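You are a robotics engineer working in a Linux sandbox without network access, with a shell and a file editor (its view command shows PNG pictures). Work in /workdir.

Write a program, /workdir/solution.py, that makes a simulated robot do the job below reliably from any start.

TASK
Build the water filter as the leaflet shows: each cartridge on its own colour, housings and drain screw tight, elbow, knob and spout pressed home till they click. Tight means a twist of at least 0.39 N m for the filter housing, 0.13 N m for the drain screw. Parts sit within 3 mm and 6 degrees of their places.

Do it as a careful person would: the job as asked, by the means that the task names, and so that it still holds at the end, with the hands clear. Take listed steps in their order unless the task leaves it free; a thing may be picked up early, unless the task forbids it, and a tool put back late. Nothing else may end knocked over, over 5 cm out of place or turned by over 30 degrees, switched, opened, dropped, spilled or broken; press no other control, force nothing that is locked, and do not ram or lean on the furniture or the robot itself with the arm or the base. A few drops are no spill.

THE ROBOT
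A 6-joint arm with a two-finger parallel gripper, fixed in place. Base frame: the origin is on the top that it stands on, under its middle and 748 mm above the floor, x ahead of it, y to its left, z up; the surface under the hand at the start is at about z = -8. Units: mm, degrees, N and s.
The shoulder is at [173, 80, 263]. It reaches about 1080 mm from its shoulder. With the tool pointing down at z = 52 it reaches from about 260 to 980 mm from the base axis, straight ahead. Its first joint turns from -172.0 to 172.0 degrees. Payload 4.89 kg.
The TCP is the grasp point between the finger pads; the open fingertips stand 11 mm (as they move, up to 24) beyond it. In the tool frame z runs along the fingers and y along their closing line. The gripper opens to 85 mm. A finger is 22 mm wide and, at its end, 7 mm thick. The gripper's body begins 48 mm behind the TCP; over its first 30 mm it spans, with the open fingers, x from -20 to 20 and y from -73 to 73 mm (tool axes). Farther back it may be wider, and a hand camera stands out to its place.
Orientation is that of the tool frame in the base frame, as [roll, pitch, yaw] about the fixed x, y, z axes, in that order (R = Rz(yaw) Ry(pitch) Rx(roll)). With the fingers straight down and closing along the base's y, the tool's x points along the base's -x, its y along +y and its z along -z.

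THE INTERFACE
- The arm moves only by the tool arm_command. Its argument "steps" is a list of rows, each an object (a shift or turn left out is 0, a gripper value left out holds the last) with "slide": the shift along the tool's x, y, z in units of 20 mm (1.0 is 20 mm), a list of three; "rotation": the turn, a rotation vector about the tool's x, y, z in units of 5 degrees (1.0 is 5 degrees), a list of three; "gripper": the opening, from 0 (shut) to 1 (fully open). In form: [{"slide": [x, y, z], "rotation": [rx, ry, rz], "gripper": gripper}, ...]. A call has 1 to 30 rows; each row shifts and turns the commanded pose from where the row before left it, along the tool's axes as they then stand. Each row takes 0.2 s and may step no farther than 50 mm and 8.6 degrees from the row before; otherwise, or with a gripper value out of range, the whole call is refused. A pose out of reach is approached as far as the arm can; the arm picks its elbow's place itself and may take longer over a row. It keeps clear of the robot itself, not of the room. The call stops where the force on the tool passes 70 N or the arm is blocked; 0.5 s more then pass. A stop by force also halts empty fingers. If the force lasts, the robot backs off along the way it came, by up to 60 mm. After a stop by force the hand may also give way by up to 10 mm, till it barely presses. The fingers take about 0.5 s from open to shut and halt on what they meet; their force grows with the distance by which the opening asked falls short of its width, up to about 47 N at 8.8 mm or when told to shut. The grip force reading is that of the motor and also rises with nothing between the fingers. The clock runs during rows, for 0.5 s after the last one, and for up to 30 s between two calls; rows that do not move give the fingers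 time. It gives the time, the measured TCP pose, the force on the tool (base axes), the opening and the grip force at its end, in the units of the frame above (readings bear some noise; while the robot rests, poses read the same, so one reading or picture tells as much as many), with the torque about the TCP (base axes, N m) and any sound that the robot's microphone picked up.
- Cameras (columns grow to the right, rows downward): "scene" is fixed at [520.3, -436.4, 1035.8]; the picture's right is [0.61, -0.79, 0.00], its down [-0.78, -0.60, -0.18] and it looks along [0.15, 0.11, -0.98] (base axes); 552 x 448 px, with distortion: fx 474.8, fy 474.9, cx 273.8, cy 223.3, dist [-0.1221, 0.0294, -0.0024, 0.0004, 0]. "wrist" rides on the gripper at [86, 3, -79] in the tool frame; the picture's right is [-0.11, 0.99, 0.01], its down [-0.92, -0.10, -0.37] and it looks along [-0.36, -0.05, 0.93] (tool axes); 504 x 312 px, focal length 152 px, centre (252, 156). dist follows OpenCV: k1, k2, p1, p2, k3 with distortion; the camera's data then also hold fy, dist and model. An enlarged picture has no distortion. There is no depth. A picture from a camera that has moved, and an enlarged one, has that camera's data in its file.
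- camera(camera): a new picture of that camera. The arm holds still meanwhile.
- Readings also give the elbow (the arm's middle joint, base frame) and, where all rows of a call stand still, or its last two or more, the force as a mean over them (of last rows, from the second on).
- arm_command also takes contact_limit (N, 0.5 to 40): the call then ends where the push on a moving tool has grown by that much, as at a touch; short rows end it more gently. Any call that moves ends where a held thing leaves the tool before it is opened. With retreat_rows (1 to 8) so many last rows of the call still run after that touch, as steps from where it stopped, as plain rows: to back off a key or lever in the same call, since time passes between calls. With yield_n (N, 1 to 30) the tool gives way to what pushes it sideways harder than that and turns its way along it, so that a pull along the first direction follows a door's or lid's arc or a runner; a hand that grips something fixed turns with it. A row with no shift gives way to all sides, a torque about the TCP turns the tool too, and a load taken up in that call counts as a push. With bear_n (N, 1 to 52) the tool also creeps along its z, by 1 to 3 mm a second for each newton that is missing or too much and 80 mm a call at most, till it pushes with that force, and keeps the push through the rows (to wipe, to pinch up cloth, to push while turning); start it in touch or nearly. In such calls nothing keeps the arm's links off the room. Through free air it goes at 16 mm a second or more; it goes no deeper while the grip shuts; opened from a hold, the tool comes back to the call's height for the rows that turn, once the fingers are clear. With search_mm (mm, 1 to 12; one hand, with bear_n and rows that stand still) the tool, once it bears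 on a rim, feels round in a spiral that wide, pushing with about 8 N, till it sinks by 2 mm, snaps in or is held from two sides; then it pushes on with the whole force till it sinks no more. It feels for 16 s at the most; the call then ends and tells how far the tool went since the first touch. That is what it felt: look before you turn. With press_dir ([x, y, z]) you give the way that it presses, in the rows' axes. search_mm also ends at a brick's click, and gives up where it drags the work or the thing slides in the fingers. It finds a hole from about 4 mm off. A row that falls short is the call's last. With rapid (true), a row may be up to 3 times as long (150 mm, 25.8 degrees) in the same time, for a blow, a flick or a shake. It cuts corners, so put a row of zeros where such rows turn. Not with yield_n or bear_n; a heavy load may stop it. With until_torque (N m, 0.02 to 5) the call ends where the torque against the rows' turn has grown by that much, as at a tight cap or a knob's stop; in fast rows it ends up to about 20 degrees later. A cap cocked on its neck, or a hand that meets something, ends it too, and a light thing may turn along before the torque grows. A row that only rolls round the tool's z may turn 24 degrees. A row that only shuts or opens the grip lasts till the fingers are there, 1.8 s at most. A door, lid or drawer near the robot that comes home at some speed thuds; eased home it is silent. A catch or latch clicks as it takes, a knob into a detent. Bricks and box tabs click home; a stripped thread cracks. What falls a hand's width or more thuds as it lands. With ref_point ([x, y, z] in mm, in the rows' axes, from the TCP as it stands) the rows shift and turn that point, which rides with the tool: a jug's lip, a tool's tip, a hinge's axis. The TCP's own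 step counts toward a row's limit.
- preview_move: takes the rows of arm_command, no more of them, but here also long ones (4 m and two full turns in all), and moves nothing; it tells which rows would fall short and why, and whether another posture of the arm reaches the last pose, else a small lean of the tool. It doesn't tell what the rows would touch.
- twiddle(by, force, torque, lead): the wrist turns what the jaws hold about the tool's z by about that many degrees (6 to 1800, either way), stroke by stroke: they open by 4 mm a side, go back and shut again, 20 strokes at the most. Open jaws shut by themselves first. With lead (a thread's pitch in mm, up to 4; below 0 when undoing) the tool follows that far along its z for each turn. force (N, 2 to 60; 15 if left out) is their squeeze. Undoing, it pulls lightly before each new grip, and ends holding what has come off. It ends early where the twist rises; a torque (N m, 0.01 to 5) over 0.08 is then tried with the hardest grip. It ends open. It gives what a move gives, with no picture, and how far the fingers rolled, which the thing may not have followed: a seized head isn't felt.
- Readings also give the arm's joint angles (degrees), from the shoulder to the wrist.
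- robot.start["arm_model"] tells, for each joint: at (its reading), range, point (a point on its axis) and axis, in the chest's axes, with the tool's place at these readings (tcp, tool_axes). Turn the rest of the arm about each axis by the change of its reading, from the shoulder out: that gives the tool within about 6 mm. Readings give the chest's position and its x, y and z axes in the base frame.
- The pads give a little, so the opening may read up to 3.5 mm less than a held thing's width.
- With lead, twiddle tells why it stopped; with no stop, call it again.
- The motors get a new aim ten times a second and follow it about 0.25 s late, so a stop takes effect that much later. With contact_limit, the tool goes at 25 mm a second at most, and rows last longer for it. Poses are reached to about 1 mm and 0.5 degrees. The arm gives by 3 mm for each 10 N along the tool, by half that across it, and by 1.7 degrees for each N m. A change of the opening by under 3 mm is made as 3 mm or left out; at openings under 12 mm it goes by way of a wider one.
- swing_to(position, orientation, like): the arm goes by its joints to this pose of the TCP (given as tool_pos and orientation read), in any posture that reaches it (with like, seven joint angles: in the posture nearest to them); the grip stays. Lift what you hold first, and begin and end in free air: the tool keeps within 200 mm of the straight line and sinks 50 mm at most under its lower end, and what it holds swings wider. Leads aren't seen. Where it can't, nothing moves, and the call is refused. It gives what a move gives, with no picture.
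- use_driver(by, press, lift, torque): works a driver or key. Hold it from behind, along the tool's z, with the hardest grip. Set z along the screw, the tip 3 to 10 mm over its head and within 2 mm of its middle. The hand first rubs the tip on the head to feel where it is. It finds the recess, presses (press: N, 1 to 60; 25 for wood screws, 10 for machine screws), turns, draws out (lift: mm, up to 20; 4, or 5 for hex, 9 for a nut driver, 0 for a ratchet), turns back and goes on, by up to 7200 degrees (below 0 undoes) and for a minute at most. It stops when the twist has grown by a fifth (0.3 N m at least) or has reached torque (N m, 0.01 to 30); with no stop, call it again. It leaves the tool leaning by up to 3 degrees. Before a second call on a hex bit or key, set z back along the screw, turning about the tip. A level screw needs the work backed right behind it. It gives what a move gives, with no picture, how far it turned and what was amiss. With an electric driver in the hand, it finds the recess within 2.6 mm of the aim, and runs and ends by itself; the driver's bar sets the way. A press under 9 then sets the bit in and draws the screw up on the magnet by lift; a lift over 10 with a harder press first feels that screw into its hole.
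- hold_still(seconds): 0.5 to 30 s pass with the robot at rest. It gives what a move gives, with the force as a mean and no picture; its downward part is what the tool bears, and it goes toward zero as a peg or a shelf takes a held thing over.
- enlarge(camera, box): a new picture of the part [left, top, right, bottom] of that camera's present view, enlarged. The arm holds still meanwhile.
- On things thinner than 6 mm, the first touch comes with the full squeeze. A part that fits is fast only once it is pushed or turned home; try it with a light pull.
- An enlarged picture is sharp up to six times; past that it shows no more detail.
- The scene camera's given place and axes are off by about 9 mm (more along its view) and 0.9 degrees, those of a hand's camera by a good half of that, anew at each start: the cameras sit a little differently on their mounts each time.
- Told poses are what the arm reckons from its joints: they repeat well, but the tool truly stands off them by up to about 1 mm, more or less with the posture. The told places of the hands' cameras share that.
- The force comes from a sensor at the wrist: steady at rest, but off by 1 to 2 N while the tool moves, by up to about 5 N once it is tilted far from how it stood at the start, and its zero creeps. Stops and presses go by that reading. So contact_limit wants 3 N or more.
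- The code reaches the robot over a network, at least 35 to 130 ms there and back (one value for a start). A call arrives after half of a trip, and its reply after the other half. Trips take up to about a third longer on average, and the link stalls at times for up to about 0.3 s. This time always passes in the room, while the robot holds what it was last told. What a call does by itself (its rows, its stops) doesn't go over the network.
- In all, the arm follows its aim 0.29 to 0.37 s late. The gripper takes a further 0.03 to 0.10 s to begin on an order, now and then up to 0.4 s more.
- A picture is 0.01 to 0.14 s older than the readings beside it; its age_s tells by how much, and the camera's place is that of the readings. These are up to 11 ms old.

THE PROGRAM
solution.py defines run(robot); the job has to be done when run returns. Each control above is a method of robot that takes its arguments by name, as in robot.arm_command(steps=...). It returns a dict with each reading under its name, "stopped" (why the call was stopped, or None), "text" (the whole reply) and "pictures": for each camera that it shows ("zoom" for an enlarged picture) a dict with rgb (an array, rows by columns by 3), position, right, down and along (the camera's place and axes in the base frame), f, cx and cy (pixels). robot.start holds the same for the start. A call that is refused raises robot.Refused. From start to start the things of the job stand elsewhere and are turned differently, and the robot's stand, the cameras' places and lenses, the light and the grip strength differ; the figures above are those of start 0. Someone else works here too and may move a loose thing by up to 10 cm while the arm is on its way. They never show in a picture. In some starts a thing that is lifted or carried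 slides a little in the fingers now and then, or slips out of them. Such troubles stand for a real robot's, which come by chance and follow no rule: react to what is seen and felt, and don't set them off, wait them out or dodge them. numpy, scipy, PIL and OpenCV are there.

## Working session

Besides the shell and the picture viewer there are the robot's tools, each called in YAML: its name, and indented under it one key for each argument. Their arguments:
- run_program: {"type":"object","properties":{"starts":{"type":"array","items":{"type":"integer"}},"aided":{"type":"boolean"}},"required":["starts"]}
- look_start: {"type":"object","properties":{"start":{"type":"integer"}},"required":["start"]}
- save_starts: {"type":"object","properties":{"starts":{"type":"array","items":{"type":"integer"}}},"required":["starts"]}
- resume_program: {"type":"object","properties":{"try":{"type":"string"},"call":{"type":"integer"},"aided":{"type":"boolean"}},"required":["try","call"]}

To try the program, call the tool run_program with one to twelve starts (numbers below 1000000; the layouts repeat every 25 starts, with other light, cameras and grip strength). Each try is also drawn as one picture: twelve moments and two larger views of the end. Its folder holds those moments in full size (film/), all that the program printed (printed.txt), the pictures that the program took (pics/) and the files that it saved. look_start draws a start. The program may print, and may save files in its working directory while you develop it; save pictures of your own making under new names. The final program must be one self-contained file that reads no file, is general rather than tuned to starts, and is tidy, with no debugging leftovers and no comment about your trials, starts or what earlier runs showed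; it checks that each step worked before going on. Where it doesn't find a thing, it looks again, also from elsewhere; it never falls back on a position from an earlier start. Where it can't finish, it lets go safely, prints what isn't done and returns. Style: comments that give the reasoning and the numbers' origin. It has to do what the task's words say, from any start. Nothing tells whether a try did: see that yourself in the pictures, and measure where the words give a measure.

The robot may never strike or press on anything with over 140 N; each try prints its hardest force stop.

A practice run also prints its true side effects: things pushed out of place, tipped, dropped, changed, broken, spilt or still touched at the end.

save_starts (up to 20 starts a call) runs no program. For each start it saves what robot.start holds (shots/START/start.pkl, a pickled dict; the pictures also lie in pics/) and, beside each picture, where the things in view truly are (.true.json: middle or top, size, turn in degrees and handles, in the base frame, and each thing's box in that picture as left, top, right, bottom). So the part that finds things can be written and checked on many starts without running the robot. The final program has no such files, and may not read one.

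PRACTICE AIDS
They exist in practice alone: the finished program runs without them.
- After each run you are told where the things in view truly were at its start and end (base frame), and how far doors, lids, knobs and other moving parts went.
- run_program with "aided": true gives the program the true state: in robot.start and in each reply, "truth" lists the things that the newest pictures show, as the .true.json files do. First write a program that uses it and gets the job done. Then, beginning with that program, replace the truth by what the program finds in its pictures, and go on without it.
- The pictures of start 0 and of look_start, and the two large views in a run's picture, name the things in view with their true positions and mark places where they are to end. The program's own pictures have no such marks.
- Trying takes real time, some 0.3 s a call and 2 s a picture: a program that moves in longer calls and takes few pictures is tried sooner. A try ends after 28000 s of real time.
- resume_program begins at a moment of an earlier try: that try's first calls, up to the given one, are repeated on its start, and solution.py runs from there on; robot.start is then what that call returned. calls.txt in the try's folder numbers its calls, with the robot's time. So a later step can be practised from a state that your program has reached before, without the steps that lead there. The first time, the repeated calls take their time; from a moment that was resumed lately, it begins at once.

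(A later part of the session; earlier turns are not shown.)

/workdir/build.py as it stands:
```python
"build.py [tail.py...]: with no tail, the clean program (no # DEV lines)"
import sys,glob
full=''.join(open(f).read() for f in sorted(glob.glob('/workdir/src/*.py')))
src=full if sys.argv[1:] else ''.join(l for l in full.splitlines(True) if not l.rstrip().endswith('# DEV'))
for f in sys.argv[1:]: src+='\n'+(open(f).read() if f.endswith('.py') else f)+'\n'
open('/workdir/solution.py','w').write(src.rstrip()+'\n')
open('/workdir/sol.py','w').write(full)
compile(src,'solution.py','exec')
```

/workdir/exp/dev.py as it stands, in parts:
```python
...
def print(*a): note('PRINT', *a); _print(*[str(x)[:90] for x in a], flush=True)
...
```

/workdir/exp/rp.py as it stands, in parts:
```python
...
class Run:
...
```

```bash
cd /workdir && sed -n 300,600p src/i_job.py; cat src/c_parts.py
```

```text
        if part.seated:
            part.proud = part.middle[2] - (bench.seat(part, kind.home) @ part.shape.middle)[2]
            note('  proud %.1f' % part.proud)  # DEV
            if kind is not RING:
                settle()
        return part.seated

    def sits(self, part, play=3):
        """Whether the part's pose is that in its seat, give or take the play to the side."""
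        kind, seat = part.kind, self.bench.seat(part, part.kind.home if part.fast else part.kind.rest)
        off = seat.local(part.middle) - part.shape.middle
        lean = angle_between(part.pose.z * np.sign(part.pose.z[2]) if kind.two_ended else part.pose.z, UP)
        yaw = wrap(heading(seat.R.T @ part.pose.x), kind.period) if kind.period else 0
        note('  sits', off, 'lean %.1f yaw %.1f' % (lean, yaw))  # DEV
        if kind is RING:
            # Round its boss a ring can't lean by over 17 degrees. If it does, or if tamping doesn't lay it
            # flat, one side is hooked inside the rim.
            return np.hypot(*off[:2]) < max(play, 5) and lean < max(18 - 3 * part.tamps, 10)
        foot = off if kind.two_ended else seat.local(part.pose.p)
        # The spout is set upright and turned true when it is pressed home.
        true = lean < 10 and abs(yaw) < 20 if kind is SPOUT else lean < 6 and abs(yaw) < 3.5
        return np.hypot(*foot[:2]) < play and off[2] < kind.slack and true

    def tamp(self, part):
        """Push a ring that hangs on its boss down, with a fingertip on either side of the boss."""
        arm, bench = self.arm, self.bench
        opening = 2 * BOSS_RADIUS * bench.scale + 2.5
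        tips = bench.on_base(part.at, PLATE_TOP + 5)
        poses = self.planner.rolls(tips + tip_length(opening) * UP, opening, Obstacles(bench.obstacles(part)))
        # The jaws close along the ring's slope, so that one finger meets its highest point.
        tool = max(poses, key=lambda pose: abs(pose.y @ unit(part.pose.z * (1, 1, 0))) - pose.angle_to(arm.pose) / 900)
        self.reach_for(part, tool.shifted(28 * UP), opening)
        arm.shift(-30 * UP, step=3, contact_limit=13)
        note('  tamped', arm.pose.p - tool.p, arm.force)  # DEV
        part.tamps += 1
        arm.shift(3 * UP)
        self.let_go(part, opening + 3)

    def screw_down(self, part):
        """Turn the part down its thread stroke by stroke, and tighten it."""
        arm, bench, kind = self.arm, self.bench, part.kind
        pitch, twist = THREADS[kind]
        _, height, width, _ = kind.grips[0]
        width, opening = width * part.scale, width * part.scale + 8
        lowest = bench.on_base(part.at, kind.home + height - GRIP_DEPTH) + tip_length(width) * UP
        poses = self.planner.rolls(lowest, opening, Obstacles(bench.obstacles(part)))
        stroke = 5 * (len(poses) - 1)
        note('  stroke', stroke)  # DEV
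        if stroke < 15:
            raise Trouble('no room to turn it')
        self.reach_for(part, poses[0].shifted(part.scale * (kind.rest - kind.home) * UP), opening)
        first, idle = arm.q[5], arm.torque[2]

        def regrip(closed):
            arm.unloaded()
            back = arm.screwing(first - arm.q[5])[:-1] + [Pose(arm.pose.p, poses[0].R)] * 2
            arm.follow([opening] + back + [closed], swing=22)

        # A light grip slips at the thread's end, before the base turns or the thread strips.
        light, needed, turned = width - 1.8, 360 * part.scale * (kind.rest - kind.home) / pitch, 0.0
        arm.grip(light)
        # On the part even this grip presses with some 15 N.
        if arm.squeeze < 3 or part.spun:
            self.catch_thread(part, lowest, width, opening)
            regrip(light)
        for _ in range(int(2 * needed / stroke) + 3):
            advance = min(pitch * stroke / 360, arm.pose.p[2] - lowest[2])
            if kind is HOUSING and turned + stroke > 0.7 * needed:
                # Near the end the hand goes slowly, and leans with 5 N so that the base doesn't turn along.
                arm.shift(-(advance + 1.5) * UP)
                arm.follow(arm.screwing(stroke) + [arm.screwing(stroke, -1.5)[-1]], swing=5, until_torque=twist / 3)
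            else:
                arm.follow(arm.screwing(stroke, advance), swing=15, until_torque=twist / 3)
            turned += arm.q[5] - first
            note('  turned %.0f' % turned, arm.pose.p - lowest, arm.force, arm.torque[2], arm.opening, arm.squeeze, arm.stopped and arm.stopped[:40]) if kind is HOUSING or arm.stopped or turned % 360 < stroke else 0  # DEV
            if arm.stopped or arm.torque[2] > idle + twist / 3:
                regrip(0)
                part.fast = self.tighten(twist, idle, min(0.7 * stroke, 30))
                if part.fast:
                    break
            regrip(light)
        part.spun = not part.fast
        self.let_go(part, opening)

    def catch_thread(self, part, lowest, width, opening):
        """Let go askew, a part can slip past its thread and spin freely. Lifted to where that begins, it is caught."""
        arm, way = self.arm, part.scale * (part.kind.rest - part.kind.home) + 5
        arm.grip(opening)
        arm.shift((lowest - arm.aim.p) * UP, step=2, contact_limit=5)
        arm.grip(0)
        if abs(arm.opening - width) > 3.5:
            raise Trouble('the jaws missed it')
        for by in (way, -way):
            arm.shift(by * UP, step=2, contact_limit=5)
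            note('  catch', arm.pose.p - lowest, arm.force, bool(arm.stopped))  # DEV

    def tighten(self, twist, idle, room):
        """Turn on in small steps, by room at most, till the twist that is read between them is that far over idle."""
        arm = self.arm
        # The base is loose. Leaning on the part with 70 N for each N m holds it; the arm gives 3 mm for 10 N,
        # and more where it reaches far.
        for _ in range(3):
            missing = 70 * twist - arm.force[2]
            if missing > 3:
                arm.shift(-0.3 * missing * UP, step=4)
                note('    lean', arm.force, arm.pose.p)  # DEV
        # The arm also gives 1.7 degrees for each N m, so at a hard stop a step adds 2.4 times the twist at most.
        step = 4 * twist
        for _ in range(int(room / step)):
            arm.follow(arm.screwing(step))
            note('    twist', arm.q[5], arm.torque[2], arm.force, arm.pose.p)  # DEV
            if arm.torque[2] > idle + twist:
                break
        tight = arm.torque[2] > idle + twist
        arm.shift((arm.pose.p - arm.aim.p) * UP)
        return tight

    def press_home(self, part):
        """Press the part down till it clicks: the spout by its pipe, the others with the shut fingertips."""
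        arm, planner, others = self.arm, self.planner, self.bench.obstacles(part)
        if part.kind is SPOUT:
            grasp = next(planner.picks(part, part.pose, planner.grasps(part, part.pose, SPOUT.grips[:1]), others), None)
            if grasp is None:
                raise Trouble('no way to grip it')
            self.take_hold(part, grasp)
            # It is set upright and turned true first.
            arm.unloaded()
            self.carry(self.bench.seat(part, SPOUT.rest))
        else:
            poses = planner.rolls(part.pose @ ((2 * part.shape.middle[2] + tip_length(0)) * UP), 0, Obstacles(others))
            self.reach_for(part, poses[len(poses) // 2].shifted(5 * UP), 0)
            arm.shift(-10 * UP, step=2, contact_limit=4)
        # A push fit takes up to 49 N; the last pushes add to the 52 N that bearing gives at most.
        start = arm.pose
        for force in (10, 25, 40, 52, 52, None, None, None):
            if force:
                arm.bear(force)
            else:
                arm.shift(-1.5 * UP)
            note('  press', force, arm.pose.p, arm.force, arm.heard)  # DEV
            part.fast = 'snap' in arm.heard or 'click' in arm.heard
            if part.fast or dist(arm.pose.p, start.p) > 10:
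                break
        arm.bear(1)
        self.let_go(part, arm.opening + STRADDLE * (part.kind is SPOUT))

    def recover(self, part, trouble):
        """Free the hand, and see how things stand now."""
        arm, bench = self.arm, self.bench
        arm.rest()
        by_seat = self.over_seat(part, arm.pose, 120)
        if bench.held and arm.opening > 2 and not self.has_entered(part):
            try:
                self.set_down(self.planner.way_to_unload(part, Grasp(arm.pose, arm.pose @ bench.hold, arm.opening)))
            except Blocked:
                self.carry(part.pose.shifted(-400 * UP), contact_limit=4)
        if arm.opening < FULL_OPENING - 3 or isinstance(trouble, Blocked):
            self.let_go(part, arm.opening + RELEASE)
        if isinstance(trouble, Blocked):
            near = [other for other in bench.parts if other is not part and other.pose and not other.seated
                    and dist(other.middle[:2], arm.pose.p[:2]) < 200]
            self.sight_base()
            for other in near:
                self.find(other)
        self.locate(part)
        # In the mishap, the part that it is to cover may have been knocked out.
        if by_seat and part.under and not self.has_entered(part):
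            self.locate(part.under)

    def work_on(self, part, step):
        """Repeat the step, which tells when there is no more to do, and get over any trouble. False if it fails."""
        trouble, troubles = None, []
        for _ in range(20):
            try:
                if trouble or not part.pose:
                    self.recover(part, trouble)
                    trouble = None
                if step(part):
                    return True
                self.locate(part)
            except Trouble as new:
                print(f'{part.kind.name}: {new}')
                trouble = new
                troubles.append(str(new))
                if troubles.count(str(new)) == 5:
                    break
        return False

    def install(self, part):
        """Do the next thing that the part needs. True if it is home and needs nothing more."""
        kind = part.kind
        if part.under and not part.under.seated:
            if not self.work_on(part.under, self.install):
                raise Trouble('the part under it is missing')
        elif not part.seated:
            self.arm.heard = ''
            move = self.planner.next_move(part)
            if move:
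                self.transfer(part, move)
            else:
                self.make_room(part)
        elif kind in THREADS and not part.fast:
            self.screw_down(part)
        elif kind in PUSH_FITS and not part.fast:
            self.press_home(part)
        elif kind is RING and part.proud > 1.5:
            self.tamp(part)
        else:
            return part.proud < min(kind.slack, 5)
        return False

    def confirm(self, part):
        """Look again at a part that is about to be covered, and put it right if need be."""
        self.locate(part)
        return self.install(part)

    def move_aside(self, part, needed):
        """Bring the part to a roomy spot, if that is needed and can be done."""
        def step(_):
            moves = self.planner.moves_aside(part) if needed(part) else []
            if moves:
                self.transfer(part, moves[0])
            return not moves

        self.work_on(part, step)

    def make_room(self, part):
        """Free a part that the jaws can't get at: move its neighbour aside, or else push it out."""
        blocks = functools.partial(self.planner.blocks, part=part)
        for other in filter(blocks, self.bench.parts):
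            self.move_aside(other, blocks)
            if not blocks(other):
                return
        self.nudge(part)

    def steps(self):
        """The leaflet's steps: each kind of part, its place on the base and its heading there."""
        bench = self.bench
        # The hand mostly comes from the robot's side, so the farthest boss is served first.
        order = np.argsort([-np.linalg.norm(bench.on_base(at, 0)) for at in BOSSES])
        return [(row[boss], BOSSES[boss], 0) for row in ([RING] * 3, [TUBE] * 3, bench.discs, [HOUSING] * 3)
                for boss in order] + FITTINGS

    def build(self):
        """Take the steps in their order, giving the kind of each part when it is home."""
        bench, steps, topmost = self.bench, self.steps(), {}
        for number, (kind, at, facing) in enumerate(steps):
            loose = [part for part in bench.parts if part.at is None]
            # While only the rings are on, the hand still gets at what lies close by the base.
            for part in loose if number == 3 else ():
                if part.kind not in (TUBE, SPOUT):
                    self.move_aside(part, self.planner.hemmed_in)
            part = min((part for part in loose if part.kind is kind), key=self.planner.pick_cost)
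            part.at, part.facing, part.under = at, facing, topmost.get(tuple(at))
            topmost[tuple(at)] = part
            note('PART', number, part.kind.name, part.at[0])  # DEV
            ready = part.under is None or self.work_on(part.under, self.confirm)
            if not (ready and self.work_on(part, self.install)):
                raise Trouble(f"the {kind.name} can't be fitted")
            yield kind

    def stand_back(self):
        """Set down what may still be held, and take the open hand well clear."""
        arm, part = self.arm, self.bench.held
        arm.unloaded()
        try:
            if part:
                arm.shift(-400 * UP, contact_limit=4)
                part.pose = arm.pose @ self.bench.hold
                self.let_go(part, arm.opening + RELEASE)
            bearing = heading(arm.pose.p)
            self.travel(Pose(520 * level(bearing) + OVERVIEW_HEIGHT * UP, tool_axes(bearing + 180)))
        except Trouble as trouble:
            print(f'The hand stays where it is: {trouble}')


def run(robot):
    fitter = Fitter(robot)
    left = [kind for kind, count in KIT for _ in range(count)]
    try:
        fitter.survey()
        for kind in fitter.build():
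            left.remove(kind)
    except Exception as error:
        # Whatever has ended the work, the hand still has to let go and clear out.
        print(f'The work ends here: {error!r}')
    fitter.stand_back()
    print('Not fitted: ' + ', '.join(kind.name for kind in left) if left else 'The water filter is built.')
# --------------------------------------------------------------------------------------------------
# The kit. Its sizes were measured in close pictures and are given for a base plate 240 mm long;
# the whole kit scales with the plate, which is measured anew each time.
# --------------------------------------------------------------------------------------------------

PLATE = Box((-120, -60, 0), (120, 60, 26.6))
PLATE_TOP, DISC_TOP, PORT_TOP, BOSS_TOP = 26.6, 37.2, 38.1, 42.0
BOSS_PITCH, BOSS_RADIUS = 76.0, 22.4
BOSSES = [np.array([x, 23.73, 0]) for x in (0, -BOSS_PITCH, BOSS_PITCH)]
PORTS = [np.array([x, -39.69, 0]) for x in (-100, -38, 38, 100)]
BOSS_RODS = [Rod(PLATE_TOP, BOSS_TOP, 22.0, bore=19.1, rims=(1,)),
             Rod(DISC_TOP - 0.4, DISC_TOP, 16.8, bore=10.0, rims=(1,))]
PORT_RODS = [Rod(PLATE_TOP, PORT_TOP, 9.45, rims=(1,))]
BASE_RODS = ([rod.placed(Pose(at)) for at in BOSSES for rod in BOSS_RODS]
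             + [rod.placed(Pose(at)) for at in PORTS for rod in PORT_RODS])
BOSS_CORES = [Rod(PLATE_TOP, DISC_TOP - 0.5, 19.1, bore=6.5).placed(Pose(at)) for at in BOSSES]

# The rings wait on a ridge, the tubes and the spout in a rack; heights are over the table.
RIDGE_TOP = 10.6
RACK = Box((-113, -57, 0), (113, 57, 15.3))
RACK_TUBES = np.array([(x, -36.5, 3.3) for x in (-93, -31, 31)])
RACK_SPOUT = np.array([93.5, 0, 6.0])

# A leaflet is a board that leans back, with a scale of its own.
BOARD_WIDTH, BOARD_HEIGHT, BOARD_LEAN = 389.0, 279.0, 30.0

# The fingertips reach this far beyond the point at which a part is gripped.
GRIP_DEPTH = 8.0


def lying(height, roll=0.0):
    """A part's pose on its side, its axis along x at that height."""
    return Pose(height * UP, turn(EY * 90) @ turn(UP * roll))


def tipped(height, angle):
    """A part's pose when tipped over by that angle, its foot at that height."""
    return Pose(height * UP, turn(EY * angle))


class Kind:
    """A kind of part, in its own frame: z up its axis from its foot.

    tone: how it stands out in a picture, at the height and radius that core gives.
    rests: its poses on a flat top, the usual ones first.
    grips: (x, z, width, closing) for the point between the pads and their closing line, None where
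    any across the axis will do; the better ones first.
    heights: of its foot over the table where it meets its seat, where it comes to rest in it, and
    when it is home; then by how much it may seem to stand higher than that and still be in its seat.
    period: the turn about z after which it looks the same, 0 if it is round.
    """

    def __init__(self, name, rods, tone, core, rests, grips, heights, period=0, two_ended=False):
        self.name, self.rods, self.tone, self.core = name, rods, tone, core
        self.rests, self.grips, self.period, self.two_ended = rests, grips, period, two_ended
        self.entry, self.rest, self.home, self.slack = heights


def cartridge(colour, tone):
    return Kind(colour + ' cartridge', [Rod(0, 81.5, 18, bore=6.8)], tone, (78, 10), [Pose(), lying(18)],
                [(0, 70, 36, None), (0, 58, 36, None)], (TUBE_TOP, 38.1, 38.1, 3), two_ended=True)


TUBE_TOP = PLATE_TOP + 95
PUSH_FIT = (PORT_TOP, 29.6, 27.6, 4)
HOOK = [(22.2 - 22.2 * np.cos(a), 0, 100.9 + 22.2 * np.sin(a)) for a in np.linspace(0, np.pi, 9)]

# A ring is pinched by its wall, with the very tips: deeper down it wedges on the inner pad's corners.
# That finger can't pass the boss, so the ring falls the last bit.
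RING = Kind('seal ring', [Rod(1.05, 3.45, 26.2, bore=22.8)], 'red', (2.3, 24.5), [Pose()],
            [(23.6, GRIP_DEPTH + 0.6, 5.2, EX)], (BOSS_TOP, BOSS_TOP + 1, PLATE_TOP, 3), two_ended=True)
TUBE = Kind('core tube', [Rod(0, 95, 6.05, bore=3.75)], None, (48, 0), [Pose(), lying(6)],
            [(0, 82, 12.2, None), (0, 66, 12.2, None)], (DISC_TOP, PLATE_TOP, PLATE_TOP, 5), two_ended=True)
CARTRIDGES = [cartridge('white', 'light'), cartridge('black', 'dark'), cartridge('orange', 'yellow')]
HOUSING = Kind('housing', [Rod(0, 12.5, 26.3, bore=23.4), Rod(12.5, 92, 25.4, rims=(), clear=True),
                           Rod(92, 96.7, 25.4, 19, rims=(), clear=True), Rod(96.7, 108.4, 16.3),
                           Rod(108.4, 110, 16.3, 13, rims=(), clear=True)],
               'light', (103, 5), [Pose(), lying(25.8), tipped(110, 180)],
               [(0, 108.5, 33.2, None), (0, 76, 50.6, None), (0, 55, 50.6, None)], (TUBE_TOP, 39.3, 31.5, 7))
SCREW = Kind('drain screw', [Rod(0, 10.1, 4.5, rims=(0,)), Rod(10.1, 22.2, 10)], 'yellow', (16, 3),
             [Pose(), lying(10), tipped(2.7, 56), tipped(23, 180)],
             [(0, 22, 19.8, None), (0, 17, 19.8, None), (0, 11, 19.8, None), (0, 11.3, 22.6, UP)],
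             (PORT_TOP, 35, 27.6, 4))
KNOB = Kind('knob', [Rod(0, 10.9, 4.5, rims=(0,)), Rod(10.9, 24.8, 12, lobes=0.05),
                     Rod(24.8, 27.2, 12, 10.2, rims=(1,), lobes=0.05)], 'dark', (18, 3),
            [Pose(), lying(12.2), tipped(2.6, 51), tipped(27.2, 180)],
            [(0, 22, 24.7, EX), (0, 13.6, 24.7, EX), (0, 13.6, 27.2, UP)], PUSH_FIT, period=45)
# On its side the elbow rolls by 6 degrees, till its outlet touches the table.
ELBOW = Kind('elbow', [Rod(0, 10.2, 4.5, rims=(0,)), Rod(10.2, 31, 8.1, rims=(0,)), Rod(31, 33.6, 8.1, 5.4),
                       Rod((0, 0, 24.5), (18.9, 0, 24.5), 6.3, rims=(1,))], 'light', (23, 2),
             [lying(7.7, 84), lying(7.7, -84), tipped(2, 48), tipped(33.6, 180), tipped(18.9, 90), Pose()],
             [(5.4, 24.5, 28.5, EX), (0, 24.5, 16.2, EY), (5.4, 17, 28.5, EX), (2, 16.8, 33.6, UP)],
             PUSH_FIT, period=360)
SPOUT = Kind('spout', [Rod(0, 10, 4.5, rims=(0,)), Rod(10, 35, 7.9), Rod(35, 100.9, 4.25, rims=())]
             + [Rod(a, b, 4.25, rims=(), domed=True) for a, b in zip(HOOK, HOOK[1:])]
             + [Rod(HOOK[-1], (44.4, 0, 91), 4.25, rims=(1,))], None, (60, 0),
             [lying(7, 86), lying(7, -86)],
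             [(0, 100, 8.5, EY), (0, 82, 8.5, None), (0, 62, 8.5, None)], PUSH_FIT, period=360)
```

```bash
cd /workdir && python3 build.py exp/dev.py && cat exp/dev.py && grep -n -A60 "#589\|# *589" runs/076_start324/notes.txt | head -120; grep -n "knob" runs/076_start322/notes.txt | head -50
```

```text
import time as _time, traceback as _tb, pickle as _pk, sys as _sys
np.set_printoptions(precision=1, suppress=True, linewidth=200)
_S = dict(t=0.0, truth=[], calls=0)
_N = open('notes.txt', 'w'); _print = print
def note(*a): _print('%.0f #%d' % (_S['t'], _S['calls']), *a, file=_N, flush=True)
def print(*a): note('PRINT', *a); _print(*[str(x)[:90] for x in a], flush=True)
class _Robot:
    def __init__(s, r): s.r, s.start, s.Refused = r, r.start, r.Refused
    def __getattr__(s, name):
        def call(**k):
            r = getattr(s.r, name)(**k); _S['calls'] += 1
            _S['t'] = r.get('time', _S['t'])
            if r.get('truth'): _S['truth'] = r['truth'] + _S['truth'][:30]
            if r.get('heard'): note('    HEARD', r['heard'])
            if r.get('stopped') and not any(w in k for w in ('contact_limit', 'until_torque')): note('    STOP', r['stopped'][:150])
            return r
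        return call
_NAMES = {'white cartridge': 'sediment', 'black cartridge': 'carbon', 'orange cartridge': 'resin', 'knob': 'flow knob', 'base': 'filter base'}
def _true(part, pose=None):
    pose = pose or part.pose
    pts = pose @ part.shape.skin; mid = pose @ part.shape.middle
    T = [t for t in _S['truth'] if _NAMES.get(part.kind.name, part.kind.name) in t['name']]
    if not T: return ''
    t = min(T, key=lambda t: round(dist(t['centre'], mid) / 30))
    return 'TRUE%s tilt %s' % (np.array(t['centre']) - mid, t['tilt'])
def _final(f, robot):
    "judge the end state from the truth (aided only)"
    T = robot.camera(camera='scene').get('truth') or []
    T += robot.camera(camera='wrist').get('truth') or []
    B = [t for t in T if t['name'] == 'filter base']
    for t in T if B else ():
        off = turn(-UP * B[0]['yaw']) @ (np.array(t['centre']) - B[0]['centre']) / f.bench.scale + 21 * UP
        if np.hypot(*off[:2]) < 140: note('FINAL', t['name'], off, 'turn %.0f' % wrap(t['yaw'] - B[0]['yaw']), 'tilt', t.get('tilt'))
_run = run
def run(robot):
    log = []; old = Camera.tiles
    def tiles(s, low, high, zoom):
        _S['truth'] = []; first = _S['calls'] + 1
        sh = old(s, low, high, zoom); sh.number = len(log)
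        log.append((sh.image.shape[0] // 312, sh.image.shape[1] // 504, s.arm.pose.p, s.arm.pose.R, s.arm.opening)); return sh
    Camera.tiles = tiles
    me = []; init = Fitter.__init__
    def _init(s, r): init(s, r); me.append(s)
    Fitter.__init__ = _init
    states = []
    def spy(name):
        f = getattr(Fitter, name)
        def g(s, *a, **k):
            b = s.bench; P = lambda p: p and (p.p, p.R); B = lambda x: x and (x.pose.p, x.pose.R, x.half)
            conv = lambda v: ('part', b.parts.index(v)) if v in b.parts else ('pose', P(v)) if isinstance(v, Pose) else ('shots', [x.number for x in v]) if isinstance(v, list) and v and isinstance(v[0], Shot) else ('v', v if type(v) in (int, float, tuple, str) else None)
            states.append(dict(name=name, call=_S['calls'], shot=len(log), args=[conv(v) for v in a], base=P(b.base), scale=b.scale, table=b.table, white=b.white, walls=[B(x) for x in b.walls], centre=b.centre, rack=B(b.rack), ridge=B(b.ridge[-1] if b.ridge else None), boards=[B(x) for x in b.boards],
                               parts=[(p.kind.name, P(p.pose), p.at, p.facing, p.seated, p.fast) for p in b.parts], tool=P(s.arm.pose), held=b.held and b.parts.index(b.held), hold=P(b.hold), q=s.arm.q, opening=s.arm.opening))
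            return f(s, *a, **k)
        setattr(Fitter, name, g)
    for name in ('transfer', 'match', 'sight_hold', 'sight_base', 'install', 'find', 'screw_down', 'press_home'): spy(name)
    try: _run(_Robot(robot)); _final(me[0], robot)
    except Exception: _tb.print_exc(file=_sys.stdout); raise
    finally:
        s = me[0]; note('END cpu %.0f' % _time.process_time())
        _pk.dump(dict(log=log, states=states, lens=(s.camera.lens.p, s.camera.lens.R), cal=(s.bench.base.p, s.bench.base.R, s.bench.scale, s.camera.correction)), open('log.pkl', 'wb'))
262:616 #589   match white cartridge 1 0.04 [-0.1 -0.5 -2.2] 0.6 
263-616 #591   base 0.52 [-0.3  0.1  0. ] 0.16 [ 672.7 -303.2   -2.1]
264-622 #597   match white cartridge 2 0.21 [-1.6  2.  -3.6] 0.5 
265-630 #607   candidate white cartridge 0.32 [ 605.7 -263.7   65.6] 0.1209440135239464
266-655 #614   rival 0.12 0.18 [-5.6 12.5  1.8]
267-655 #614   match white cartridge 2 0.18 [-4.4 10.7  0.7] 0.8 
268-655 #614   candidate white cartridge 0.30 [ 642.4 -194.4   60. ] 0.9481782627718253
269-660 #620   match white cartridge 2 0.36 [-1.3 -2.7  1.6] 6.1 
270-660 #620   candidate white cartridge 0.25 [ 568.8 -179.4   29.6] 0.9323650672925944
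271-666 #626   match white cartridge 2 0.18 [-0.1 -1.5 -1.2] 2.1 
272-666 #626   candidate white cartridge 0.25 [ 712.9 -325.9  100.3] 0.9760686205642692
273-671 #632   match white cartridge 2 0.23 [-2.2 -0.9  2.8] 1.3 
274-671 #632   candidate white cartridge 0.25 [ 625.2 -239.2   68.6] 0.7164624961816272
275-676 #638   rival 0.17 0.32 [6.1 6.9 0.2]
276-676 #638   match white cartridge 2 0.32 [15.9 12.8  5. ] 11.0 
277-676 #638   candidate white cartridge 0.25 [ 540.5 -195.7   29.6] 0.7712338588624732
278-682 #645   match white cartridge 2 0.21 [ 3.  -0.2  0.2] 4.5 
279-700 #689   candidate white cartridge 0.30 [509.4   7.7  22.1] 0.32818098742284163
280-737 #695   match white cartridge 2 0.28 [1.6 0.7 0.8] 1.2 
281-737 #695   candidate white cartridge 0.27 [ 525.4 -201.    29. ] 0.9806980558436658
282-744 #701   match white cartridge 2 0.19 [ 1.3  0.2 -1.3] 1.7 
283-744 #701   candidate white cartridge 0.25 [ 573.7 -225.2   70.1] 0.9845144913385471
284-748 #707   rival 0.21 0.29 [-6.2  2.7 -0.2]
285-748 #707   match white cartridge 2 0.29 [ 1.8 -3.8 -1.3] 11.1 
286-748 #707   candidate white cartridge 0.23 [ 602.2 -195.1   49.3] -0.0008647005515417119
287-754 #714   match white cartridge 2 0.19 [ 0.3 -0.4 -1.2] 1.1 
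288-754 #714 PRINT white cartridge: it is nowhere to be seen
289-755 #716   match white cartridge 1 0.06 [ 0.2  0.1 -1.3] 0.4 
290-755 #718   base 0.66 [-0.2 -0.1  0. ] 0.14 [ 672.5 -303.3   -2.1]
291-760 #724   rival 0.15 0.21 [ 5.9  5.8 -1.1]
292-760 #724   match white cartridge 2 0.21 [ 9.5 -2.2 -2.5] 11.9 
293-769 #735   candidate white cartridge 0.33 [ 652.3 -222.9   63.6] 0.9997980788276558
294-797 #741   rival 0.17 0.38 [-3.7 -2.8 -0.5]
295-797 #741   match white cartridge 2 0.38 [-9.6  3.9 -1.5] 10.4 
296-797 #741   candidate white cartridge 0.30 [ 627.1 -216.4   90.7] 0.10747607880290282
297-804 #747   rival 0.17 0.27 [ 2.3 10.9 -5. ]
298-804 #747   match white cartridge 2 0.27 [4.2 8.1 1.1] 1.1 
299-804 #747   candidate white cartridge 0.23 [ 607.9 -215.5   49.4] 0.00025818780697648444
300-810 #753   rival 0.15 0.25 [-12.7   7.4  -0.6]
301-810 #753   match white cartridge 2 0.25 [-10.9   3.5   2.2] 2.4 
302-827 #798   candidate white cartridge 0.31 [ 525.9 -199.9   38.8] 0.990247503918792
303-865 #805   rival 0.15 0.27 [ 6.5  0.7 -0.8]
304-865 #805   match white cartridge 2 0.27 [13.8 -1.7 -1.2] 8.7 
305-865 #805   candidate white cartridge 0.27 [ 570.6 -225.7   74. ] 0.9840129620114951
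306-870 #811   match white cartridge 2 0.20 [ 1.   0.3 -2.2] 1.3 
307-870 #811   candidate white cartridge 0.24 [487.2  -1.1  18.7] -0.0002694676357348087
308-878 #817   match white cartridge 2 0.28 [0.6 1.  0.8] 3.4 
309-878 #817   candidate white cartridge 0.22 [ 602.3 -198.8   49.3] 0.0002772246340312177
310-884 #823   match white cartridge 2 0.27 [ 1.4  1.1 -3.2] 2.0 
311-884 #823 PRINT white cartridge: it is nowhere to be seen
312-885 #825   match white cartridge 1 0.10 [-0.1  0.4 -1.2] 0.2 
313-885 #827   base 0.66 [-0.  -0.3 -0. ] 0.04 [ 672.4 -303.6   -2.1]
314-891 #833   match white cartridge 2 0.31 [ 2.4  0.1 -2.1] 3.7 
315-900 #845   candidate white cartridge 0.33 [ 640.7 -217.    73.4] 0.9911219371742842
316-927 #851   rival 0.22 0.52 [ 0.6 -5.8  0.9]
317-927 #851     tried 0.52 0.51 [ 0.   0.1 -0.1] 10.878984597801237 True
318-927 #851   match white cartridge 2 0.52 [ 2.8 -0.6 -1.3] 5.1 
319-927 #851   candidate white cartridge 0.28 [ 657.3 -216.1   88.4] 0.16683850629289934
320-935 #857   rival 0.21 0.27 [-2.8 -3.9  9.1]
321-935 #857   match white cartridge 2 0.27 [-2.3 -3.   4.3] 6.7 
322-935 #857   candidate white cartridge 0.28 [ 551.9 -196.6   30.3] 0.7211740520130546
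14:35 #68   candidate knob 0.39 [ 849.8 -294.6   10. ] -0.00014072955348026154
17:70 #74   match knob 2 0.27 [-0.3 -0.4  0.8] 5.8 
18:70 #74   candidate knob 0.38 [ 849.8 -294.7   10. ] -9.995389861621797e-05
19:106 #80   match knob 2 0.28 [-0.4 -0.3  1. ] 5.6 
71:222 #194   candidate knob 0.38 [ 849.8 -294.5   10. ] -0.00029733558772162655
72:262 #200   match knob 2 0.34 [-0.1  0.  -0.1] 6.8 
73:262 #200   candidate knob 0.24 [ 868.9 -301.9   10. ] 7.159292383121722e-05
74:267 #206   match knob 2 0.20 [-1.7 -0.5 -1.6] 7.7 
75:267 #206 PRINT knob: it is nowhere to be seen
76:286 #251   candidate knob 0.41 [ 849.8 -294.6   10. ] -0.00031900137041550243
77:325 #257   match knob 2 0.32 [-0.1  0.4 -0.6] 7.4 
78:325 #257 PRINT knob: it is nowhere to be seen
79:344 #302   candidate knob 0.40 [ 849.6 -294.2   10. ] -0.00034899044469043593
80:383 #308   match knob 2 0.32 [ 0.1 -0.2 -0.1] 6.5 
81:383 #308 PRINT knob: it is nowhere to be seen
82:402 #353   candidate knob 0.41 [ 849.6 -294.4   10. ] -0.00032432635478858935
83:441 #359   match knob 2 0.30 [-0.1 -0.  -0.4] 6.7 
84:441 #359   candidate knob 0.29 [ 750.  -175.8   35.5] 0.9030115254729291
85:447 #365   match knob 2 0.28 [-0.8 -1.   2.5] 7.1 
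86:447 #365 PRINT knob: it is nowhere to be seen
87:465 #410   candidate knob 0.38 [ 849.7 -294.5   10. ] -0.0003689515973126238
88:505 #416   match knob 2 0.34 [ 0.1 -0.  -0.4] 6.9 
89:505 #416   candidate knob 0.22 [ 869.3 -301.6   10. ] -0.0001622032449178053
91:510 #422   match knob 2 0.25 [-7.8  4.2 -1.4] 1.6 
92:510 #422 PRINT knob: it is nowhere to be seen
403:1442 #1022 PART 14 knob 38.0
404:1460 #1067   candidate knob 0.24 [ 847.7 -301.2   11.6] 0.9999999980233364
405:1499 #1074   match knob 2 0.16 [ 0.2 -0.6  2.6] 3.8 
406:1499 #1074   candidate knob 0.23 [ 865.4 -305.4   -3.2] -0.0789921563815992
408:1505 #1080   match knob 2 0.34 [-14.5  -4.3  -1. ] 1.5 
409:1505 #1080   candidate knob 0.23 [ 858.1 -197.4   36.2] 0.10793943742797163
411:1510 #1086   match knob 2 0.15 [-15.    6.    1.5] 3.0 
412:1510 #1086 PRINT knob: it is nowhere to be seen
413:1529 #1131   candidate knob 0.33 [ 851.6 -296.7   10. ] -0.00019361188682739104
414:1569 #1137   match knob 2 0.27 [0.7 0.4 0.3] 6.3 
415:1569 #1137   candidate knob 0.26 [ 844.4 -278.2   40.7] 0.00032653643265344735
416:1575 #1144   match knob 2 0.12 [-2.3 -3.3  4. ] 6.0 
417:1575 #1144   candidate knob 0.25 [ 865.3 -305.2   -2.3] -0.10700844749206034
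419:1580 #1150   match knob 2 0.34 [-8.3  1.5 -2.4] 3.8 
420:1580 #1150   candidate knob 0.24 [ 860.9 -199.8   33.6] -0.05438533281332552
422:1586 #1156   match knob 2 0.24 [ -8.2 -11.5   1.2] 3.1 
423:1586 #1156   candidate knob 0.23 [1172.9 -294.1    0.9] -0.17242483779156398
425:1593 #1162   match knob 2 0.13 [-8.7  1.7 -4.1] 11.5 
426:1593 #1162 PRINT knob: it is nowhere to be seen
427:1612 #1207   candidate knob 0.28 [1181.8 -292.1   -4.8] -0.25604099896855687
428:1652 #1213   match knob 2 0.07 [-0.8  3.3 -1.7] 14.1 
429:1652 #1213   candidate knob 0.24 [ 852.1 -303.2   15.6] 0.8611300772185754
430:1660 #1219   match knob 2 0.23 [ 0.9  4.3 -5.2] 9.8 
431:1660 #1219   candidate knob 0.23 [ 857.1 -234.    42.3] 0.9999999980415415
432:1666 #1226   match knob 2 0.15 [-0.9  1.2  1.2] 2.7 
```

```bash
cd /workdir && sed -n 150,388p src/d_vision.py
```

```text
        def piece(corner):
            box = np.r_[corner, np.minimum(corner + tile, self.frame)]
            return self.arm.robot.enlarge(camera='wrist', box=box.clip(0).tolist())['pictures']['zoom']

        rows = [[piece(first + tile * (i, j)) for i in range(counts[0])] for j in range(counts[1])]
        return Shot(mosaic(rows), carried(self.arm.pose, hand_spheres(self.arm.opening, self.lens)), self.correction)

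    def panorama(self):
        return self.tiles(0 * self.frame, self.frame, 3)

    def look(self, points, margin=10.0, pixel_size=0.45):
        """A picture of the points and so much round them, in which a pixel spans no more than that."""
        local = (self.arm.pose @ self.lens).local(points)
        scale = self.picture['f'] / np.maximum(local[:, 2:], 20)
        middle = self.picture['cx'], self.picture['cy']
        low = np.clip(middle + ((local[:, :2] - margin) * scale).min(axis=0), 0, self.frame - 1)
        high = np.clip(middle + ((local[:, :2] + margin) * scale).max(axis=0), low + 1, self.frame)
        # Past six times an enlargement shows nothing more.
        zoom = max(min(self.frame / (high - low)), round(1 / (pixel_size * np.median(scale))))
        return self.tiles(low, high, min(zoom, 6))


def emphasis(along):
    """Each outline point's direction as a number, and its weight.

    Rare directions count for more: straight lines are everywhere, and it is ends and bends that tell a part.
    """
    numbers = np.round(np.arctan2(along[:, 1], along[:, 0]) / np.pi * DIRECTIONS).astype(int) % DIRECTIONS
    weights = np.bincount(numbers)[numbers] ** -0.5
    return numbers, weights * len(weights) / max(weights.sum(), 1e-9)


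class Edges:
    """The edges that a picture shows within reach (in mm) of a part's outline."""

    def __init__(self, shot, shape, pose, reach, solids=()):
        self.shot, self.size = shot, shot.pixel_size(pose @ shape.middle)
        spacing = max(2.5 * self.size, 1.0)
        points, along = shot.outline(shape, pose, spacing, solids)
        normals = along[:, ::-1] * (1, -1)
        span = max(1.5, reach / self.size)
        step = max(0.5, span / 16)
        offsets = step * np.arange(-np.ceil(span / step) - 1, np.ceil(span / step) + 2)
        pixels = shot.project(points)[:, None] + offsets[:, None] * normals[:, None]
        slopes = shot.slopes(pixels)
        crossing, running = (np.linalg.norm(dot(slopes, way[:, None, None]), axis=2) for way in (normals, along))
        before, here, after = crossing[:, :-2], crossing[:, 1:-1], crossing[:, 2:]
        # An edge is a peak that runs within 27 degrees of the outline; the nearer one is preferred.
        peaks = (here > before) & (here >= after) & (here > 2 * running[:, 1:-1]) & (here > 2.5 * shot.grain)
        merit = peaks * np.sqrt(here) * np.exp(-0.8 * (offsets[1:-1] / span) ** 2)
        rows = np.flatnonzero(peaks.any(axis=1))
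        best = rows, merit[rows].argmax(axis=1)
        between = 0.5 * (before - after)[best] / (before - 2 * here + after)[best]
        self.points, self.normals = points[rows], normals[rows]
        self.pixels = pixels[:, 1:-1][best] + (step * between)[:, None] * self.normals
        # Each point's weight is booked to the half of the part that it is on.
        upper = (pose.local(points) - shape.middle) @ shape.longest > 0
        weights = emphasis(along)[1][:, None] * np.c_[~upper, upper]
        self.weights, self.sought = weights[rows], weights.sum(axis=0)
        self.tolerance = 0.35 + 0.6 * self.size

    def misses(self, motion=Pose()):
        """How far the outline, so moved, is from these edges, in mm."""
        return dot(self.shot.project(motion @ self.points) - self.pixels, self.normals) * self.size


def robust_step(misses, start, spread, soft):
    """A Gauss-Newton step that makes the misses small, discounting those well over soft.

    The unknowns stand at start, and are drawn to zero with the given standard deviations.
    """
    now = misses(0 * start)
    slopes = np.column_stack([(misses(1e-3 * way) - now) / 1e-3 for way in np.eye(len(start))])
    prior = np.diag(1 / np.square(spread))
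    step = 0 * start
    for _ in range(6):
        # Neighbouring edge points err alike, so each counts as a tenth of a measurement.
        weights = 0.1 / (soft ** 2 + (now + slopes @ step) ** 2)
        step = -np.linalg.solve(slopes.T * weights @ slopes + prior, slopes.T @ (weights * now) + prior @ start)
    return step


def fit(shape, pose, shots, spread, reach=4.0, solids=(), frame=None):
    """Pull a part's outline onto the edges in the pictures.

    spread: how freely it shifts along and turns about the axes of frame, by default level axes
    through its foot if it stands, else through its middle. Gives its pose, and the share of the
    outline in view that lies on edges.
    """
    frame = frame or Pose(pose.p if pose.z[2] > 0.9 else pose @ shape.middle)
    guess, change = pose, np.zeros(6)

    def motion(x):
        return frame @ Pose(x[:3], turn(x[3:])) @ frame.inverse()

    for span in np.geomspace(reach, 0.8, 2 + int(2 * np.log(max(reach, 1)))):
        found = [Edges(shot, shape, pose, span, solids) for shot in shots]
        tolerance = np.concatenate([np.full(len(edges.points), edges.tolerance) for edges in found])
        undo = motion(change).inverse()

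        def misses(step):
            moved = motion(change + step) @ undo
            return np.concatenate([edges.misses(moved) for edges in found])

        step = robust_step(misses, change, spread, np.maximum(span / 3, tolerance / 2))
        hits = (np.abs(misses(step)) < tolerance) @ np.concatenate([edges.weights for edges in found])
        change = change + step
        pose = motion(change) @ guess
    # The added points keep a scrap of outline from passing for the whole, and one half alone won't do.
    sought = sum(edges.sought for edges in found)
    share = hits.sum() / (sought.sum() + 10)
    return pose, min(share, 1.7 * np.min((hits + 20 * share) / (sought + 20)))


def ground_grid(centre, radius, height, spacing=3.5):
    """Level points that fill a circle."""
    steps = np.arange(-radius, radius + 1e-6, spacing)
    x, y = (values.ravel() for values in np.meshgrid(steps, steps))
    return np.c_[x + centre[0], y + centre[1], np.full(len(x), height)][np.hypot(x, y) <= radius]


def standing_out(shots, tone, places, pattern, solids):
    """The mean contrast at a pattern of points over each place, in the pictures that show it."""
    total, count = np.zeros((2, len(places)))
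    middles = places + pattern.mean(axis=0)
    for shot in shots:
        seen = np.flatnonzero(shot.shows(middles))
        seen = seen[~hidden(middles[seen], shot.eye, solids)]
        total[seen] += sample(shot.contrast(tone), shot.project(places[seen] + pattern[:, None])).mean(axis=0)
        count[seen] += 1
    return total / np.maximum(count, min(len(shots), 1.4))


def line_scores(shape, pose, shifts, shots, solids=()):
    """How well the part's outline lies on lines, for each of these shifts of its pose."""
    total, count = np.zeros(len(shifts)), 12
    for shot in shots:
        points, along = shot.outline(shape, pose, np.clip(shape.reach / 8, 3, 7), solids)
        layers, weights = emphasis(along)
        lines = shot.line_map()
        pixels = np.clip(shot.project(points + shifts[:, None]) + 0.5, 0, np.array(lines.shape[:0:-1]) - 1)
        total += lines[layers, pixels[..., 1].astype(int), pixels[..., 0].astype(int)] @ weights / 255
        count += len(points)
    return total / count


def red_scores(shape, pose, shifts, shots, _solids):
    """The same for a ring, by how red it would be all round: a bare boss has much the same outline."""
    ring = shape.rods[0]
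    return standing_out(shots, 'red', shifts, pose @ ring.circle(0.5, (ring.radii[0] + ring.bore) / 2, 7)[0], ())


def seek(shape, poses, shifts, shots, spread, solids=(), frame=None, score=line_scores):
    """As fit, from those of the poses and their shifts that suit the pictures best."""
    scores = np.array([score(shape, pose, shifts, shots, solids) for pose in poses])
    guesses = [poses[k].shifted(shifts[scores[k].argmax()]) for k in np.argsort(-scores.max(axis=1))[:3]]
    return max((fit(shape, guess, shots, spread, 3.0, solids, frame) for guess in guesses), key=share_of)


def top_view(shot, image, corner, size, spacing):
    """The image laid onto a level rectangle that begins at the corner; x runs along its columns."""
    row = corner + np.outer(np.arange(0, size[0], spacing), EX)
    return sample(image, np.float32([shot.project(row + y * EY) for y in np.arange(0, size[1], spacing)]))


def peaks_of(image, window, count):
    """The (column, row) of the highest local maxima."""
    rows, columns = np.nonzero((image == ndimage.maximum_filter(image, window)) & (image > 0))
    return np.c_[columns, rows][np.argsort(-image[rows, columns])[:count]]


def base_guesses(shot):
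    """Poses and scales of the base, from pairs of bull's-eyes such as its bosses make."""
    # The table is about level with the robot's foot, which puts the bosses near this height.
    corner, spacing = np.r_[shot.eye[:2] - 600, 40.0], 1.5
    view = top_view(shot, np.log(shot.rgb[..., 2] + 8) * shot.open, corner, (1200, 1200), spacing)
    slope = cv2.Sobel(view, -1, 1, 0) + 1j * cv2.Sobel(view, -1, 0, 1)
    doubled = (slope ** 2 / (np.abs(slope) ** 2 + 0.2)).astype(np.complex64)
    x, y = np.meshgrid(*[spacing * np.arange(-18, 19)] * 2)
    pattern = np.exp(2j * np.arctan2(y, x)) * (np.abs(np.hypot(x, y) - 16) < 11)
    roundness = cv2.filter2D(doubled.real, -1, pattern.real) + cv2.filter2D(doubled.imag, -1, pattern.imag)
    centres = corner + spacing * np.c_[peaks_of(roundness, 21, 7), np.zeros(7)]
    for middle, end in itertools.permutations(centres, 2):
        scale = dist(middle, end) / BOSS_PITCH
        if 0.85 < scale < 1.4:
            for yaw in heading(end - middle) + np.array([0, 180]):
                axes = turn(UP * yaw)
                yield Pose(middle - axes @ (BOSSES[0] + 39 * UP) * scale, axes), scale


def calibrate(pose, scale, shots, correction, reaches):
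    """Fit the base's pose and scale together with the camera's error, from views of the base."""
    # The camera's error is told to be about 5 mm and 0.5 degrees; the base may be anywhere.
    spread = np.r_[5, 5, 9, 0.5, 0.5, 0.5, 0.5, np.full(5, 50.0)]
    for reach in reaches:
        found = []
        for shot in shots:
            shot.correct(correction)
            shape = Shape(BASE_RODS, scale)
            # Each view is matched on its own first: they don't agree until the camera is known.
            shifts = ground_grid((0, 0), reach, 0, 1.5)
            near = pose.shifted(shifts[line_scores(shape, pose, shifts, [shot]).argmax()]) if reach > 3 else pose
            near, share = fit(shape, near, [shot], (9, 9, 9, 0.01, 0.01, 3), min(reach, 2.5))
            if share > 0.4:
                edges = Edges(shot, shape, near, 0.8)
                edges.points = near.local(edges.points)
                found.append(edges)
        if len(found) < 2:
            raise Trouble('the base shows in too few views')

        def moved(x):
            return pose.shifted(x[7:10]).turned(turn(UP * x[10]))

        def misses(x):
            for edges in found:
                edges.shot.correct(correction + x[:7])
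            grown = Pose(moved(x).p, moved(x).R * (1 + x[11] / 100))
            return np.concatenate([edges.misses(grown) for edges in found])

        soft = np.concatenate([np.full(len(edges.points), edges.tolerance / 2) for edges in found])
        step = robust_step(misses, np.r_[correction, np.zeros(5)], spread, np.maximum(soft, reach / 15))
        pose, scale, correction = moved(step), scale * (1 + step[11] / 100), correction + step[:7]
    for shot in shots:
        shot.correct(correction)
    return pose, scale, correction


def find_base(shots):
    """The likeliest pose and scale of the base, and the share of its outline that is there."""
    best = (None, 1.0, 0.0)
    for shot in shots:
        for pose, scale in base_guesses(shot):
            pose, share = fit(Shape(BASE_RODS, scale), pose, [shot], (9, 9, 9, 0.01, 0.01, 3))
            if share > best[2] and shot.shows(pose @ (np.array(PORTS + BOSSES) * scale)).sum() >= 5:
                best = pose, scale, share
    return best
```

```bash
cd /workdir && sed -n 1,150p src/d_vision.py; cat > exp/k2.py <<'E'
from rp import *
R=Run('076_start324')
for x in R.states:
    if 585<x['call']<700: print(x['name'],x['call'],x['shot'],[(t,v) for t,v in x['args'] if t in('part','shots')])
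E
python3 exp/k2.py
```

```text
# --------------------------------------------------------------------------------------------------
# Vision. Light, colours and exposure vary, so parts are told by their outlines and by how they
# stand out from what is round them, never by a fixed colour.
# --------------------------------------------------------------------------------------------------

# Each tone as a function of the logarithms of red, green and blue, so that gain drops out.
TONES = {'light': lambda r, g, b: np.minimum(np.minimum(r, g), b),
         'dark': lambda r, g, b: -np.maximum(np.maximum(r, g), b),
         'red': lambda r, g, b: r - g,
         'yellow': lambda r, g, b: 0.7 * g - b}
DIRECTIONS = 8
FINE = 64
share_of = operator.itemgetter(1)  # of a fit, which gives a pose and the share of the outline that is there


def sample(image, pixels, mode=cv2.INTER_LINEAR):
    """The image at an array of (column, row); OpenCV takes under 32768 of them in a line."""
    flat = np.clip(pixels, -9, 9999).astype(np.float32).reshape(1, -1, 2)
    values = [cv2.remap(image, flat[:, first:first + 32000], None, mode)[0]
              for first in range(0, flat.shape[1], 32000)]
    return np.concatenate(values or [image[0, :0]]).reshape(pixels.shape[:-1] + image.shape[2:])


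def joined(tiles):
    """Tiles stacked top to bottom, their exposures evened out at the seams."""
    steps = [np.median((above[-1] + 1.0) / (below[0] + 1.0), axis=0) for above, below in zip(tiles, tiles[1:])]
    gains = np.cumprod([np.ones(3)] + steps, axis=0)
    gains = np.float32(gains / np.median(gains, axis=0))
    return np.concatenate([tile * gain for tile, gain in zip(tiles, gains)])


def mosaic(rows):
    """One picture from rows of adjoining enlarged ones."""
    strips = [joined([tile['rgb'].swapaxes(0, 1) for tile in row]).swapaxes(0, 1) for row in rows]
    return dict(rows[0][0], rgb=np.ascontiguousarray(joined(strips)))


def camera_pose(picture):
    axes = np.column_stack([picture['right'], picture['down'], picture['along']])
    return Pose(picture['position'], Rotation.from_matrix(axes).as_matrix())


class Shot:
    """A picture of the hand's camera, with the hand (spheres in the base frame) masked out."""

    def __init__(self, picture, hand, correction):
        self.told, self.told_focus = camera_pose(picture), picture['f']
        self.centre = np.array([picture['cx'], picture['cy']]) - 0.5
        self.correct(correction)
        # Whole numbers, FINE to a grey level, take half the memory of floats.
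        self.image = (FINE * cv2.GaussianBlur(picture['rgb'], (0, 0), 0.9)).astype(np.uint16)
        # Most of a picture is flat, so its weaker slopes tell the grain.
        self.grain = max(0.7, float(np.percentile(np.linalg.norm(self.slopes(self.lattice(6))[..., 0], axis=2), 35)))
        self.open = self.beside(hand)
        self.maps = {}

    def correct(self, correction):
        """Apply the camera's true offset (3), turn (3) and change of focal length (percent)."""
        self.camera = self.told @ Pose(correction[:3], turn(correction[3:6]))
        self.eye = self.camera.p
        self.focus = self.told_focus * (1 + correction[6] / 100)

    @property
    def rgb(self):
        return self.image / np.float32(FINE)

    def colours(self, pixels):
        return sample(self.image, pixels) / np.float32(FINE)

    def slopes(self, pixels):
        """How the three colours change there, to the right and downward."""
        return np.stack([self.colours(pixels + way) - self.colours(pixels - way) for way in np.eye(2)], axis=-1) / 2

    def lattice(self, spacing):
        steps = (np.arange((spacing - 1) / 2, size, spacing) for size in self.image.shape[1::-1])
        return np.stack(np.meshgrid(*steps), axis=-1)

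    def beside(self, hand):
        """A mask of the pixels that the hand leaves open; it is worked out for every sixth."""
        hand = hand[self.camera.local(hand[:, :3])[:, 2] > hand[:, 3]]
        toward = hand[:, :3] - self.eye
        grazing = np.sqrt(dot(toward, toward) - hand[:, 3] ** 2)
        free = np.uint8([np.all(row @ toward.T < grazing, axis=1) for row in self.rays(self.lattice(6))])
        mask = cv2.resize(free, self.image.shape[1::-1], interpolation=cv2.INTER_NEAREST)
        return cv2.erode(mask, np.ones((7, 7), np.uint8), borderValue=0)

    def project(self, points):
        local = self.camera.local(points)
        return self.centre + self.focus * local[..., :2] / np.maximum(local[..., 2:], 1e-3)

    def rays(self, pixels):
        flat = (pixels - self.centre) / self.focus
        return unit(np.concatenate([flat, np.ones_like(flat[..., :1])], axis=-1)) @ self.camera.R.T

    def pixel_size(self, point):
        return dist(point, self.eye) / self.focus

    def shows(self, points):
        return sample(self.open, self.project(points), cv2.INTER_NEAREST) > 0

    def contrast(self, tone):
        """How far each pixel stands out in that tone from the ground, 75 pixels round it: 0 to 255."""
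        if tone not in self.maps:
            value = cv2.blur(TONES[tone](*cv2.split(np.log(self.rgb + 8))), (3, 3))
            ground = cv2.morphologyEx(cv2.blur(value, (9, 9)), cv2.MORPH_OPEN, np.ones((75, 75), np.uint8))
            self.maps[tone] = np.uint8(255 * np.clip((value - ground) / 0.6, 0, 1))
        return self.maps[tone]

    def line_map(self):
        """For each direction, stacked: how plainly a line of it passes within 2 pixels."""
        if 'lines' not in self.maps:
            cos = sin = 0
            for channel in cv2.split(self.image):
                right, down = (cv2.Sobel(channel, cv2.CV_32F, x, 1 - x, scale=1 / 8 / FINE) for x in (1, 0))
                cos, sin = cos + right * right - down * down, sin + 2 * right * down
            power = np.hypot(cos, sin) + 1e-6
            weight = 255 * power / (power + np.float32(5 * self.grain) ** 2)
            layers = []
            for angle in np.linspace(0, 2 * np.pi, DIRECTIONS, endpoint=False, dtype=np.float32):
                match = np.maximum(-(cos * np.cos(angle) + sin * np.sin(angle)) / power, 0)
                layers.append(cv2.dilate((weight * match * match).astype(np.uint8), np.ones((5, 5), np.uint8)))
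            self.maps['lines'] = np.stack(layers) * self.open
        return self.maps['lines']

    def outline(self, shape, pose, spacing, solids=()):
        """The points of a part's outline that this picture shows, and their directions in it."""
        points, tangents = shape.outline(pose, self.eye, spacing)
        seen = self.shows(points) & ~hidden(points, self.eye, solids)
        points, tangents = points[seen], tangents[seen]
        return points, unit(self.project(points + 0.1 * tangents) - self.project(points))

    def share_in_view(self, shape, pose, solids):
        return len(self.outline(shape, pose, 3, solids)[0]) / len(shape.outline(pose, self.eye, 3)[0])


class Camera:
    """Takes enlarged pictures with the hand's camera."""

    def __init__(self, arm):
        self.arm, self.picture = arm, arm.robot.start['pictures']['wrist']
        self.lens = arm.pose.inverse() @ camera_pose(self.picture)
        self.frame = np.array(self.picture['rgb'].shape[1::-1], float)
        self.correction = np.zeros(7)

    def tiles(self, low, high, zoom):
        """The region between two corners of the plain picture, enlarged piece by piece."""
        tile = self.frame / zoom
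        counts = np.clip(np.ceil((high - low) / tile - 0.05), 1, int(zoom)).astype(int)
        first = np.clip((low + high - counts * tile) / 2, 0, self.frame - counts * tile)

match 588 101 [('part', 12), ('shots', [100])]
install 588 101 [('part', 12)]
match 589 102 [('part', 9), ('shots', [101])]
sight_base 589 102 []
find 591 103 [('part', 9)]
match 597 105 [('part', 9), ('shots', [103, 104])]
match 614 110 [('part', 9), ('shots', [108, 109])]
match 620 112 [('part', 9), ('shots', [110, 111])]
match 626 114 [('part', 9), ('shots', [112, 113])]
match 632 116 [('part', 9), ('shots', [114, 115])]
match 638 118 [('part', 9), ('shots', [116, 117])]
match 645 120 [('part', 9), ('shots', [118, 119])]
match 695 126 [('part', 9), ('shots', [124, 125])]
```

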